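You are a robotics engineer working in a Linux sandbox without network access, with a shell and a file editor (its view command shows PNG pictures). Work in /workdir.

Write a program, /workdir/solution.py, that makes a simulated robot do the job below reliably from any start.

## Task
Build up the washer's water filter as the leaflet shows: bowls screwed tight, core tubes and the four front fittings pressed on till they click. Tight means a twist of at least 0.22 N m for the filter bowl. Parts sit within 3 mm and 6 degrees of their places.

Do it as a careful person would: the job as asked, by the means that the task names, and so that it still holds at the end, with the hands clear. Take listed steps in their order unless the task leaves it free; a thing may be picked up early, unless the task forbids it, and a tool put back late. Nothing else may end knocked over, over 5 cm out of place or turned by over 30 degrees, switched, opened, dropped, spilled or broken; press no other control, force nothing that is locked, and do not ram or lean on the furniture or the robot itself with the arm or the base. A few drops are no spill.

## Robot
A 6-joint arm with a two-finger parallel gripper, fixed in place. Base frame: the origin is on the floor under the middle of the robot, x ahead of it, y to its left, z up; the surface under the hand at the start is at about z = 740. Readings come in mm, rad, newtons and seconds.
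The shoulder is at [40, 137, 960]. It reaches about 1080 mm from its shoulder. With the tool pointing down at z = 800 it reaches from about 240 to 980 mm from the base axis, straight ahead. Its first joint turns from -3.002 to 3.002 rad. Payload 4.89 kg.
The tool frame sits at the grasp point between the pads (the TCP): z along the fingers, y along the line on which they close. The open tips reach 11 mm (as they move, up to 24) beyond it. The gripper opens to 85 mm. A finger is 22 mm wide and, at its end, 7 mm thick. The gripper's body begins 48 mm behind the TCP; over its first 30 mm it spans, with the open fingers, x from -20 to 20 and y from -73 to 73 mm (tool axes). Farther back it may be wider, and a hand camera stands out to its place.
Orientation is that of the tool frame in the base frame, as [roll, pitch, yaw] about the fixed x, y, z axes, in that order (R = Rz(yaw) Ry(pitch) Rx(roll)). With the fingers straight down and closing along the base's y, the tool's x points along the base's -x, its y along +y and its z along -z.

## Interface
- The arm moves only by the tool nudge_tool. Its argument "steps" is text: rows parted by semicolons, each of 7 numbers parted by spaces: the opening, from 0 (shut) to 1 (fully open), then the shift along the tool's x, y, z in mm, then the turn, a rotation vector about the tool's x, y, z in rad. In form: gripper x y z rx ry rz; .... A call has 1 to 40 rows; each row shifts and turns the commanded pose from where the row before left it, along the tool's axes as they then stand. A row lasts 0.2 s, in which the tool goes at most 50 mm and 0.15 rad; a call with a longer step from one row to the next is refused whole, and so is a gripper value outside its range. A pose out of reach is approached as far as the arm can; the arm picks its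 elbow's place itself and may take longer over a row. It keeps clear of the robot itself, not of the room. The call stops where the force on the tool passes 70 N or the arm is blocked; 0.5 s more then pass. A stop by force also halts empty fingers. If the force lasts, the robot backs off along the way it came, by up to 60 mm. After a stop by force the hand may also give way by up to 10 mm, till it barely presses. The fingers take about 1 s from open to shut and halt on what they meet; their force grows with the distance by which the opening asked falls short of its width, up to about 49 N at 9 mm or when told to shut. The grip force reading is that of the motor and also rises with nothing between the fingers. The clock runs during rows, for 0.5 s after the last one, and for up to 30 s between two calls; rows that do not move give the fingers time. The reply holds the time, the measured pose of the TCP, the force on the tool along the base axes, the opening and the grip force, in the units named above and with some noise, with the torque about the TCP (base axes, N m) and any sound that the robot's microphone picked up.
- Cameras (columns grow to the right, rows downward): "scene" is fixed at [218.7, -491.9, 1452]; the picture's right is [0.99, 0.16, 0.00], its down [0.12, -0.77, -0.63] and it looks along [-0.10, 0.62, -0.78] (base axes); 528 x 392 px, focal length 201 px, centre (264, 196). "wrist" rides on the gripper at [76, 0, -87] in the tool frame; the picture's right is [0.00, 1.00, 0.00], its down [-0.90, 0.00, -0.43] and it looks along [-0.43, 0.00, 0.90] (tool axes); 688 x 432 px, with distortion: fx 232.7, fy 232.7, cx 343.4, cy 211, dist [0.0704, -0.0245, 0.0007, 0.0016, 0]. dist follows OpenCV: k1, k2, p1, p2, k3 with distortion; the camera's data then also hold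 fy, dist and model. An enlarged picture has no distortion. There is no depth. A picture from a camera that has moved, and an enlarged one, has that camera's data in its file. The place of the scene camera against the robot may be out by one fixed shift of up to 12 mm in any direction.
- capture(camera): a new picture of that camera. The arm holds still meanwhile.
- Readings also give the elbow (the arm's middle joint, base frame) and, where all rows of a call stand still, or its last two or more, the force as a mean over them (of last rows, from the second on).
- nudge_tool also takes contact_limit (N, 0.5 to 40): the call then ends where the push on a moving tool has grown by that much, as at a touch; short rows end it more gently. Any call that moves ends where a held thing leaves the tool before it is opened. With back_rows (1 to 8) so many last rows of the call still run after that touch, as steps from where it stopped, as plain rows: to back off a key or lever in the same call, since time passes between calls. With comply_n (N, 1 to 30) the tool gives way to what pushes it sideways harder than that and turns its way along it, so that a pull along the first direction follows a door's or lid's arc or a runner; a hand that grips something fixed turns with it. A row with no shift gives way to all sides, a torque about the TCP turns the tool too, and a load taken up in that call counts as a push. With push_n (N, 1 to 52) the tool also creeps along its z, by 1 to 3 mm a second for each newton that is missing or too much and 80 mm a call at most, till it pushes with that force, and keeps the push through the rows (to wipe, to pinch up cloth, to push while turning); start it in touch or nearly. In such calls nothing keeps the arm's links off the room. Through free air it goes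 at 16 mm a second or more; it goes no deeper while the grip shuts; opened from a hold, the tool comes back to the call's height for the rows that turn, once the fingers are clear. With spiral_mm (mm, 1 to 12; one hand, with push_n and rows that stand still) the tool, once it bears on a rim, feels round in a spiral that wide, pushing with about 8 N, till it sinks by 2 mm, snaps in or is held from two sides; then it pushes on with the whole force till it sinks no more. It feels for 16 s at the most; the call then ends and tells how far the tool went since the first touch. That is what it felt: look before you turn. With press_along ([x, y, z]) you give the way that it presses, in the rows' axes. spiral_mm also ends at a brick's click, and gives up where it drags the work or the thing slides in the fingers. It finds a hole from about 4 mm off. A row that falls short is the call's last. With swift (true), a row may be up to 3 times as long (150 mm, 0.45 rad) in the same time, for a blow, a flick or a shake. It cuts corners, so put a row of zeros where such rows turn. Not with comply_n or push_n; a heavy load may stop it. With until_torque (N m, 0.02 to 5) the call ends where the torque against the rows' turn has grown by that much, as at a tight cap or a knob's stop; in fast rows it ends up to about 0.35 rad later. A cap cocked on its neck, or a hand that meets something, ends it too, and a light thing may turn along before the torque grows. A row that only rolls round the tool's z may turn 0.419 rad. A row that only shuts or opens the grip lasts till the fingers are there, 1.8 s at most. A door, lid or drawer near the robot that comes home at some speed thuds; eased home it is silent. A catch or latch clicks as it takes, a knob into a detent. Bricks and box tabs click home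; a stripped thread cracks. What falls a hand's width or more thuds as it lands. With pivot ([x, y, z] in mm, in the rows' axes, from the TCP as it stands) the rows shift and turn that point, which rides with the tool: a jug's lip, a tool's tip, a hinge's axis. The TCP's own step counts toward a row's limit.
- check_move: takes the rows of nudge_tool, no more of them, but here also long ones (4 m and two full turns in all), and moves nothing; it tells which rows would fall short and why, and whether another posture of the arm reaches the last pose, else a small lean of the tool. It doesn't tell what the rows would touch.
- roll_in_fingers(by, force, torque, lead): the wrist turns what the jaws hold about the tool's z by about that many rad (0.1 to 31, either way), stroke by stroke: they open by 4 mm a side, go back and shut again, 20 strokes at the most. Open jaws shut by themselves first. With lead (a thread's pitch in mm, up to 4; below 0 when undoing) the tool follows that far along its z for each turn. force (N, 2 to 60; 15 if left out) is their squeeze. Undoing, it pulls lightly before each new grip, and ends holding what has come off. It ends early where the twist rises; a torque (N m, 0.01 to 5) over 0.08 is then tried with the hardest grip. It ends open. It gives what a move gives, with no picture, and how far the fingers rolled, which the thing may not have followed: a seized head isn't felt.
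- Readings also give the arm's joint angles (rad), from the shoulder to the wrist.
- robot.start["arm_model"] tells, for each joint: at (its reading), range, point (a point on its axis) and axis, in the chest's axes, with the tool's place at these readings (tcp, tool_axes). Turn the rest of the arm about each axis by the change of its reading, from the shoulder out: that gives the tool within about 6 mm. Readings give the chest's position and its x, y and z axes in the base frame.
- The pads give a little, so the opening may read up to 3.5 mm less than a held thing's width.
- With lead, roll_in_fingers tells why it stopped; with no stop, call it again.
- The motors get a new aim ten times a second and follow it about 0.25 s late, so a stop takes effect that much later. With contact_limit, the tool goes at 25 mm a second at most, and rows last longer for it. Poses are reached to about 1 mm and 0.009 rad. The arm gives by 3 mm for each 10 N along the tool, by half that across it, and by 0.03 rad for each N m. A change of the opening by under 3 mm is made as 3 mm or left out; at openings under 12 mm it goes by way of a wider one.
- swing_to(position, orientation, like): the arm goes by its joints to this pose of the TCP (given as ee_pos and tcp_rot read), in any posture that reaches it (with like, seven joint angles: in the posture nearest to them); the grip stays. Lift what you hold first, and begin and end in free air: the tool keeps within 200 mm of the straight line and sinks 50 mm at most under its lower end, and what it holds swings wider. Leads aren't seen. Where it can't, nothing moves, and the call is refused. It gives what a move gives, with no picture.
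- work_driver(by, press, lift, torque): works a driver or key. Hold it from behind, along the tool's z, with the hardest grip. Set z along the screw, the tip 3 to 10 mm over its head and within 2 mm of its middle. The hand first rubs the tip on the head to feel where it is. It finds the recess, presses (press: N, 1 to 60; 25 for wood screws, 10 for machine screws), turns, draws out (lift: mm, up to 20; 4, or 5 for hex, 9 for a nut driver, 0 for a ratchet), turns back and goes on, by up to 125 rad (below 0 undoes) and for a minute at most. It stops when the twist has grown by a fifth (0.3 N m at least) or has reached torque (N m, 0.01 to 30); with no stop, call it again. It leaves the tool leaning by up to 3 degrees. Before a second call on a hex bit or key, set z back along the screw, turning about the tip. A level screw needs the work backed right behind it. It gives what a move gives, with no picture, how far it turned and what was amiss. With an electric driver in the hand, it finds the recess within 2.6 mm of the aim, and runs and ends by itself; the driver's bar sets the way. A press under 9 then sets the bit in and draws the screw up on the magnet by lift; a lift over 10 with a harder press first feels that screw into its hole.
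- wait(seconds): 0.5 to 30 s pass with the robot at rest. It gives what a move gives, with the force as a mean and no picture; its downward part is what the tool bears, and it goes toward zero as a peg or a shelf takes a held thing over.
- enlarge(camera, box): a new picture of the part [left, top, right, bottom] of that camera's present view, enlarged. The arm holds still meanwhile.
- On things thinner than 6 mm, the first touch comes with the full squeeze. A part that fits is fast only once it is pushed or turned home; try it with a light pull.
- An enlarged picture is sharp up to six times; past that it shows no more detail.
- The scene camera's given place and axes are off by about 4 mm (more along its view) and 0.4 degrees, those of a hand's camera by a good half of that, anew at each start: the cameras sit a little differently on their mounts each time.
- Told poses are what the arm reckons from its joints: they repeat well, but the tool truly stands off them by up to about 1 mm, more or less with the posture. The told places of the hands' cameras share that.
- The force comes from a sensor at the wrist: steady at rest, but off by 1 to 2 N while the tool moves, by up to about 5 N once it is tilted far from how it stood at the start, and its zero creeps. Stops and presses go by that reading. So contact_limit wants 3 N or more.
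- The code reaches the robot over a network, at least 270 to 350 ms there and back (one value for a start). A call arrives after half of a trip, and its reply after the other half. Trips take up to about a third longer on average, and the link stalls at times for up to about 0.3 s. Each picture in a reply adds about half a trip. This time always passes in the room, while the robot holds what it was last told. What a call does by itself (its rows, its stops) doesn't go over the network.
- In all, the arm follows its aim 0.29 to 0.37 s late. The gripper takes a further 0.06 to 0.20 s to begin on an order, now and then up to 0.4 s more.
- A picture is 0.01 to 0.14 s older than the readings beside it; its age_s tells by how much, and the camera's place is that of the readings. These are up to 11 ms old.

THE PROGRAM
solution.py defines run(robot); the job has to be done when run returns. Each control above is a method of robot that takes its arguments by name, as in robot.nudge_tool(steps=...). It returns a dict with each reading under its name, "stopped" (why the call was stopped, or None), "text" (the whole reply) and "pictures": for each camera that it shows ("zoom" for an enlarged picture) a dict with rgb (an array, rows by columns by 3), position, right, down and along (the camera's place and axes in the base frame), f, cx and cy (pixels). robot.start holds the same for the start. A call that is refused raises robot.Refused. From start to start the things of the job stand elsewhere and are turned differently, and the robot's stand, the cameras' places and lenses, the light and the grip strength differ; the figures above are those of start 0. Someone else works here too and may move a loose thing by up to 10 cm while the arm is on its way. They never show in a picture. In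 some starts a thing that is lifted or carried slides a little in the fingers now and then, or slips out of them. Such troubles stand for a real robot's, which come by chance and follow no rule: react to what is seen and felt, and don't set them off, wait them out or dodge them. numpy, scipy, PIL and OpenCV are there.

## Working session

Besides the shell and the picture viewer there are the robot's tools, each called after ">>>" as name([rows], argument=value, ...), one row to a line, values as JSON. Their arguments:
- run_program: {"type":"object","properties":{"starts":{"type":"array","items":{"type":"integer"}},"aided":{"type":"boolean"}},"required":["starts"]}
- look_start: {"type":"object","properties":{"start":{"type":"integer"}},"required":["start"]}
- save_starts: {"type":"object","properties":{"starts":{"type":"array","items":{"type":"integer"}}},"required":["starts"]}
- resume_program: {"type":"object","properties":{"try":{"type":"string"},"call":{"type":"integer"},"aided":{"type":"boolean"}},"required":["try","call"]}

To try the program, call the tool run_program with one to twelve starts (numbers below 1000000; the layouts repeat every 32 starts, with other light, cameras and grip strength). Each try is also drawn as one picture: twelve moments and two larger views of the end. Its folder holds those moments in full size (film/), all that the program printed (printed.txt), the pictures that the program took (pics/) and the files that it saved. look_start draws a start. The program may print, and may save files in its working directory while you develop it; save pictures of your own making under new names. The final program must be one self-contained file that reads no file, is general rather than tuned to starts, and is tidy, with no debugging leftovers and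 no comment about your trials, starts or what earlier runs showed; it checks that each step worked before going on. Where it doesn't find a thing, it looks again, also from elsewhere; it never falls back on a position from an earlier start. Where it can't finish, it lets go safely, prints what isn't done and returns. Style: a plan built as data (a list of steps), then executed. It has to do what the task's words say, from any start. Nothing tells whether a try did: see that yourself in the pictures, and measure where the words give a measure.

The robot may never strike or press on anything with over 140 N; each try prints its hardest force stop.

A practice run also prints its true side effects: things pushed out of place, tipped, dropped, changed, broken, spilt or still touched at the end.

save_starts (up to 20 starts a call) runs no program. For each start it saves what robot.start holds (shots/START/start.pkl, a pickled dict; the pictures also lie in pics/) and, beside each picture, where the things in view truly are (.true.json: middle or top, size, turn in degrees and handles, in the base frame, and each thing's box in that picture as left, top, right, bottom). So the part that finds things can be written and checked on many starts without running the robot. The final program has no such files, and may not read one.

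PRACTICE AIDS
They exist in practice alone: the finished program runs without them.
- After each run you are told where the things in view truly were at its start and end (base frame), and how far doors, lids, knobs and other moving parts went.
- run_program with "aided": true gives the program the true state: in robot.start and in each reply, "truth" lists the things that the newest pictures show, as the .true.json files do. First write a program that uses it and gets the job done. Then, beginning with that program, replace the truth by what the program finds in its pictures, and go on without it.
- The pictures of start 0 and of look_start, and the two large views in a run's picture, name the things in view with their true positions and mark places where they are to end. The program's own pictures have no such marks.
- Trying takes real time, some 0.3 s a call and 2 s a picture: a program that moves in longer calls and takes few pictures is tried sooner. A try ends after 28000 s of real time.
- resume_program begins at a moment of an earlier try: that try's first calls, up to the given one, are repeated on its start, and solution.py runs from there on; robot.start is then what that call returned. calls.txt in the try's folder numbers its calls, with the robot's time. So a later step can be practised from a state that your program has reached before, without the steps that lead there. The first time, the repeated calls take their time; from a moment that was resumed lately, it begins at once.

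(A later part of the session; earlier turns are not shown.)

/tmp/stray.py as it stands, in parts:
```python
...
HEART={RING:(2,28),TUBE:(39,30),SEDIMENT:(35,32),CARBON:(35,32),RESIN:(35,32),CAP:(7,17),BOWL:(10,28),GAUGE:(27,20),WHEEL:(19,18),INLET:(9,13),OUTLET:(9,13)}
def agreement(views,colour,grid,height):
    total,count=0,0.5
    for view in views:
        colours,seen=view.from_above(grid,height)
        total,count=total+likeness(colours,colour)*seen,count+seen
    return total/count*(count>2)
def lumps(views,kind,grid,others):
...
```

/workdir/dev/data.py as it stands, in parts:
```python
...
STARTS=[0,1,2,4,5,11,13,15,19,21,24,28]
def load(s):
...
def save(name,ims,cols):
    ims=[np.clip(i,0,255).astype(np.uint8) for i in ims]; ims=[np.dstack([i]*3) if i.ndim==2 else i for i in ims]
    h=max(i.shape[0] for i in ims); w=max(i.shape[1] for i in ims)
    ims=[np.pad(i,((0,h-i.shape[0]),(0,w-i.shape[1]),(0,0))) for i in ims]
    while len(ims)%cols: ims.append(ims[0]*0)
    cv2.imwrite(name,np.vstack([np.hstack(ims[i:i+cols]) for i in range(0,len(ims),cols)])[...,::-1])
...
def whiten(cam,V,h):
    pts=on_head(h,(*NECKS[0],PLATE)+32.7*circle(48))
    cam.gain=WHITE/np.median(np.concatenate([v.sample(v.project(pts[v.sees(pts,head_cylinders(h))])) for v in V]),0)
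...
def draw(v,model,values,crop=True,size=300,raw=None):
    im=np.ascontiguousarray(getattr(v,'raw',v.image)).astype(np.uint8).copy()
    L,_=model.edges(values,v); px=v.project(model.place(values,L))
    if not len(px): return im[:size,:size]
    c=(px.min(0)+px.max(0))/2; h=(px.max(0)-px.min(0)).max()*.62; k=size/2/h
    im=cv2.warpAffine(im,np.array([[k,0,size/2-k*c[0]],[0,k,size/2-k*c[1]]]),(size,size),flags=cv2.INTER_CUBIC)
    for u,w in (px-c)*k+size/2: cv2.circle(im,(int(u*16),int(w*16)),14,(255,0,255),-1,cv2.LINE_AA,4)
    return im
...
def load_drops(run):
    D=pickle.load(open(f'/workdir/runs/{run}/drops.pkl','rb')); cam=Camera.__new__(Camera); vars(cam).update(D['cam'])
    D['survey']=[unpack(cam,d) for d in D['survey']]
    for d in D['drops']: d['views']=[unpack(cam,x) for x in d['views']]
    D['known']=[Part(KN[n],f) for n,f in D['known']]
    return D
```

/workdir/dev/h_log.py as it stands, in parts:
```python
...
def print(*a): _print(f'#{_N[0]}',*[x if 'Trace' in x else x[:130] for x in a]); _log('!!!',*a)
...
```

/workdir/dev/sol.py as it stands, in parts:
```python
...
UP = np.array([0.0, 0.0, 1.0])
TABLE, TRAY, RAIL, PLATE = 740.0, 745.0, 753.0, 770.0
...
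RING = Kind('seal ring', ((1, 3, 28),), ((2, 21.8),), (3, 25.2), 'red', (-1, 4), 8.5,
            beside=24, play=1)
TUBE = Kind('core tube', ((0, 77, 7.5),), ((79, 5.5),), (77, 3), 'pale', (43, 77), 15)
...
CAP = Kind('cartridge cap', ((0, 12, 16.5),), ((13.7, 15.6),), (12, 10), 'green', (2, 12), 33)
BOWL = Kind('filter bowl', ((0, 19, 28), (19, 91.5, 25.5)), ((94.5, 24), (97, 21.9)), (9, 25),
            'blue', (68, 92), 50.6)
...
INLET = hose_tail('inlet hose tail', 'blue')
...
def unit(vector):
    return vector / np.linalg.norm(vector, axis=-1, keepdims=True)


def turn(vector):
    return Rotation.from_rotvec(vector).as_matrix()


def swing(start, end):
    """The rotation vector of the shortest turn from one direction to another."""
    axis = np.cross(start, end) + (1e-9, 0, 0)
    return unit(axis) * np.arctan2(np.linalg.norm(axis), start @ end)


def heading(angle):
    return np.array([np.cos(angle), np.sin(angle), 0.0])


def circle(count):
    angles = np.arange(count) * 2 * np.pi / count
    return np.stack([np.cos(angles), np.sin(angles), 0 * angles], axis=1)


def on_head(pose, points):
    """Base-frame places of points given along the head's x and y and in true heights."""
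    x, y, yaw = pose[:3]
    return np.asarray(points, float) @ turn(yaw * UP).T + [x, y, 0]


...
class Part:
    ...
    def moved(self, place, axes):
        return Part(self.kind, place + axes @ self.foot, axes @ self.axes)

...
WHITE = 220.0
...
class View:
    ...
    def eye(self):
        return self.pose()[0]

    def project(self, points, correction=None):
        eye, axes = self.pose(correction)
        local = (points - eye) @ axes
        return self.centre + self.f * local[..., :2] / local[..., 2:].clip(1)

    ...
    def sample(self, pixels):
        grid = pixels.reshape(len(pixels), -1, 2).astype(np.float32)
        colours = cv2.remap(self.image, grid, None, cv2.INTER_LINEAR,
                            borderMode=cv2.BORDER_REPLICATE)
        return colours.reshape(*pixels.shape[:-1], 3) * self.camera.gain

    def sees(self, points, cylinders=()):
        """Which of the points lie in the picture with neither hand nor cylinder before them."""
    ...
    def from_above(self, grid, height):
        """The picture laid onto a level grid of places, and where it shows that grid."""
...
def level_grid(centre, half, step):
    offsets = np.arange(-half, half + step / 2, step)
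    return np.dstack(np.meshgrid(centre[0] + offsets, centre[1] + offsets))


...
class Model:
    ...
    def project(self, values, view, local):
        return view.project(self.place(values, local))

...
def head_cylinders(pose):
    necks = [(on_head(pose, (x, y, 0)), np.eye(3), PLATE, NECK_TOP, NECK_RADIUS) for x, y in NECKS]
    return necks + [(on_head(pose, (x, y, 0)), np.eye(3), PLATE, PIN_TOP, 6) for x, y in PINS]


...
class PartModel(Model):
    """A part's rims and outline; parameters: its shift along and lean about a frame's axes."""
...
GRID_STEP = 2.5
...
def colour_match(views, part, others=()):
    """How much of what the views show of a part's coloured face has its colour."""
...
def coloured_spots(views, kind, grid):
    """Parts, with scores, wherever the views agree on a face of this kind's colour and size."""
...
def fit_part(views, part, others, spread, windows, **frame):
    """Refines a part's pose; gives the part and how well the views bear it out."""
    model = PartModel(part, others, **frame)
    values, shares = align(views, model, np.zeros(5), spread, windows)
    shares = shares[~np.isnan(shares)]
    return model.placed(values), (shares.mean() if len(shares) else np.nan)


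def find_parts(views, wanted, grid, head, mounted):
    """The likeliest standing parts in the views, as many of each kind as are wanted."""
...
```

```bash
cd /workdir && cat > /tmp/stray2.py <<'E'
from stray import *
def flipped(p):
    return Part(p.kind,p.foot+p.kind.height*p.axes[:,2],p.axes*[1,-1,-1])
def merit(views,p,sh,others): return np.nan_to_num(sh)**2*np.sqrt(colour_match(views,p,others)+.02)
def fit_any(views,kind,heart,others):
    others=[c for c in others if np.linalg.norm(c[0]-heart)<150]
    h=HEART[kind][0]; fits=[]
    for i,z in enumerate(np.linspace(1,-1,60)):
        a=z*UP+np.sqrt(1-z*z)*heading(2.4*i); ax=turn(swing(UP,a)); p=Part(kind,heart-5*UP-h*a,ax)
        fits.append(fit_part(views[:4],p,others,(5,5,5,.2,.2),(10,7,5,3),frame=ax,pivot=h))
    fits.sort(key=lambda f:-merit(views,*f,others))
    fits=[fit_part(views,p.moved(d*p.axes[:,2],np.eye(3)),others,(3,3,3,.1,.1),(5,4,3,2,1.5,1,.7),frame=p.axes,pivot=h) for p,_ in fits[:8] for d in (-10,0,10)]
    return sorted(fits,key=lambda f:-merit(views,*f,others))
def hollow(views,p):
    out=[]
    for v in views:
        facing=-unit(v.eye-p.foot)@p.axes[:,2]
        if facing>.15:
            a,b=[v.sample(v.project(p.foot+r*p.kind.radius*circle(16)@p.axes.T)).mean() for r in (.25,.85)]
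            out.append((round(float(facing),2),round(float(a/b),2)))
    return out
if __name__=='__main__':
  ims=[]
  for s in (1,2,5,13,14,20):
    D=load_drops(f'032_start{s}')
    for d in D['drops']:
        k=KN[d['kind']]; V=d['views']; t=time.time()
        if k is RING: continue
        others=head_cylinders(D['head'])+[c for p in D['known'] for c in p.cylinders if np.linalg.norm(p.foot[:2]-d['centre'][:2])>20]
        g=level_grid(d['centre']+[7,-6,0],90,GRID_STEP)
        L=lumps(V,k,g,[c for p in D['known'] for c in p.cylinders if p.kind.colour==k.colour])
        F=[f for l in L[:2] for f in fit_any(V,k,l[1],others)]
        F+=[fit_part(V,sp,others,(5,5,3,.05,.05),(5,4,3,2,1.5,1,.7)) for sp,_ in coloured_spots(V,k,g)[:8] if not any(map(sp.overlaps,D['known']))]
        F.sort(key=lambda f:-merit(V,*f,others))
        p,sh=F[0]; c=p.foot+p.axes[:,2]*k.height/2
        print(s,k.name[:9],'err',(c-d['centre']).round(1),f"tilt {np.degrees(p.lean):.0f}/{d['truth']['tilt']} share {sh:.2f} col {colour_match(V,p):.2f} {time.time()-t:.0f}s",*((hollow(V,p),hollow(V,flipped(p))) if k in(TUBE,CAP) else ()),flush=True)
        ims.append(draw(V[1],PartModel(p,others),np.zeros(5),size=250))
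  save('/tmp/v.png',ims,7)
E
cd /tmp && python /tmp/stray2.py
```

```text
1 core tube err [0.2 0.3 0.5] tilt 94/95 share 0.81 col 0.98 3s [(0.36, 0.8), (0.36, 0.73)] [(0.23, 0.87)]
1 resin car err [ 0.2 -0.   0.5] tilt 0/0 share 0.85 col 1.00 4s
1 cartridge err [ 0.2  0.4 -0.6] tilt 179/180 share 0.89 col 1.00 3s [(0.87, 0.31), (0.86, 0.33), (0.86, 0.21), (0.86, 0.19)] []
2 core tube err [0.2 0.4 0.5] tilt 0/0 share 0.84 col 1.00 5s [] [(0.76, 1.29), (0.76, 1.22), (0.76, 1.1), (0.76, 1.15)]
2 carbon ca err [-0.   0.5  0.3] tilt 90/90 share 0.79 col 1.00 7s
2 filter bo err [-0.1 -0.5 -0.1] tilt 92/92 share 0.72 col 0.90 5s
5 core tube err [-2.5 -0.  -0.9] tilt 96/84 share 0.80 col 0.93 6s [(0.27, 1.03)] [(0.25, 0.94)]
5 sediment  err [ 0.2  0.1 -0.3] tilt 97/97 share 0.77 col 0.65 7s
5 cartridge err [ 0.4 -0.4 -1.9] tilt 180/0 share 0.81 col 0.99 3s [(0.87, 0.99), (0.86, 1.01), (0.86, 0.96), (0.86, 0.97)] []
5 filter bo err [-0.2 -0.4 -0.7] tilt 92/92 share 0.64 col 0.75 4s
13 core tube err [-0.4  0.4 -0.6] tilt 0/0 share 0.81 col 1.00 5s [] [(0.75, 1.2), (0.75, 1.1), (0.75, 1.13), (0.74, 1.03)]
13 sediment  err [-0.8  0.7  0.1] tilt 90/90 share 0.78 col 0.49 7s
13 cartridge err [-0.8  1.  -1.7] tilt 180/0 share 0.87 col 1.00 5s [(0.85, 0.98), (0.85, 1.0), (0.85, 0.99), (0.84, 0.97)] []
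13 filter bo err [-0.4 -0.1 -0.3] tilt 92/92 share 0.67 col 0.81 8s
14 core tube err [0.2 0.3 0.6] tilt 0/0 share 0.85 col 1.00 4s [] [(0.75, 1.21), (0.75, 1.13), (0.76, 1.26), (0.76, 1.07)]
14 carbon ca err [ 1.   0.3 -0.2] tilt 90/90 share 0.79 col 0.99 4s
14 cartridge err [ 0.5  0.4 -1.2] tilt 180/0 share 0.87 col 1.00 3s [(0.83, 1.0), (0.83, 0.98), (0.82, 0.97), (0.83, 1.0)] []
14 filter bo err [ 1.1 -0.4  0.1] tilt 81/81 share 0.74 col 0.85 9s
20 core tube err [0.2 0.6 0.4] tilt 0/0 share 0.80 col 1.00 5s [] [(0.75, 1.24), (0.75, 1.06), (0.75, 1.11), (0.75, 1.28)]
20 resin car err [-0.1  0.5 -0.4] tilt 97/97 share 0.79 col 0.96 4s
20 cartridge err [ 0.3  0.2 -0.5] tilt 160/161 share 0.81 col 0.93 3s [(0.98, 0.36), (0.92, 0.32), (0.73, 0.15), (0.62, 0.09)] []
20 filter bo err [ 0.3 -0.3  0.1] tilt 101/101 share 0.76 col 0.95 9s
```

```bash
cd /tmp && cat > /tmp/t.py <<'E'
from stray import *
ims=[]
for s in (1,5,20):
    D=load_drops(f'032_start{s}'); V=D['survey']; g=level_grid(D['head'],560,GRID_STEP)
    tot=0;cnt=1e-3
    for v in V:
        c,seen=v.from_above(g,TABLE); tot=tot+c*seen[...,None]; cnt=cnt+seen
    ims+=[tot/cnt[...,None],agreement(V,'pale',g,TABLE)*255,agreement(V,'white',g,TABLE)*255]
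save('/tmp/v.png',ims,3)
for s in STARTS:
    cam,V,h,U=load(s); whiten(cam,V['cal'],h)
    F=find_parts(V['survey'],[INLET,BOWL],level_grid(h,560,GRID_STEP),h,[]); out=[]
    for pts in [p.foot+p.kind.patch[0]*UP+p.kind.patch[1]*circle(24) for p in sorted(F,key=lambda p:p.kind.name)]+[on_head(h,[(x,-20,PLATE) for x in range(-120,120,10)])]:
        px=np.concatenate([v.sample(v.project(pts))[v.sees(pts)] for v in V['survey']])
        hsv=cv2.cvtColor((px[None]/WHITE).astype(np.float32),cv2.COLOR_RGB2HSV)[0]; hsv=hsv[(hsv[:,1]>.3)&(abs(hsv[:,0]-215)<30)]
        out.append(str(np.percentile(hsv,[20,80],axis=0).T.round(2).ravel()))
    print(s,*out)
E
python /tmp/t.py
```

```text
0 [219.8  222.81   0.32   0.37   0.27   0.49] [210.5  212.69   0.52   0.62   0.47   0.79] [218.26 219.25   0.38   0.47   0.75   0.85]
1 [220.52 221.57   0.39   0.49   0.34   0.44] [210.45 213.96   0.55   0.65   0.6    0.83] [217.35 218.21   0.43   0.51   0.72   0.82]
2 [221.15 222.21   0.43   0.5    0.29   0.42] [211.49 214.96   0.59   0.66   0.49   0.78] [218.04 220.29   0.42   0.54   0.72   0.78]
4 [220.15 223.22   0.34   0.45   0.32   0.45] [211.32 213.06   0.56   0.64   0.61   0.79] [218.74 219.81   0.44   0.52   0.65   0.71]
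5 [222.01 223.51   0.4    0.5    0.39   0.5 ] [209.81 213.73   0.52   0.62   0.69   0.86] [218.81 221.13   0.41   0.51   0.57   0.76]
11 [217.74 221.91   0.32   0.38   0.23   0.42] [209.33 211.71   0.51   0.61   0.37   0.69] [216.8  218.22   0.35   0.48   0.66   0.72]
13 [220.55 221.92   0.39   0.48   0.27   0.34] [211.89 213.77   0.56   0.65   0.51   0.72] [218.78 220.15   0.44   0.52   0.6    0.68]
15 [219.5  221.06   0.36   0.42   0.29   0.48] [210.79 212.96   0.55   0.63   0.56   0.84] [217.81 218.34   0.44   0.52   0.71   0.81]
19 [214.83 216.27   0.41   0.49   0.34   0.45] [207.71 210.46   0.58   0.65   0.64   0.86] [215.11 215.87   0.45   0.54   0.67   0.77]
21 [219.81 221.35   0.41   0.52   0.27   0.42] [212.26 214.     0.6    0.67   0.46   0.68] [218.35 219.65   0.38   0.54   0.62   0.68]
24 [220.13 221.45   0.38   0.51   0.32   0.44] [211.67 214.48   0.56   0.66   0.55   0.74] [217.68 218.59   0.4    0.49   0.62   0.68]
28 [219.5  221.82   0.41   0.47   0.27   0.43] [210.7  213.99   0.56   0.64   0.54   0.81] [217.37 218.17   0.44   0.53   0.72   0.82]
```

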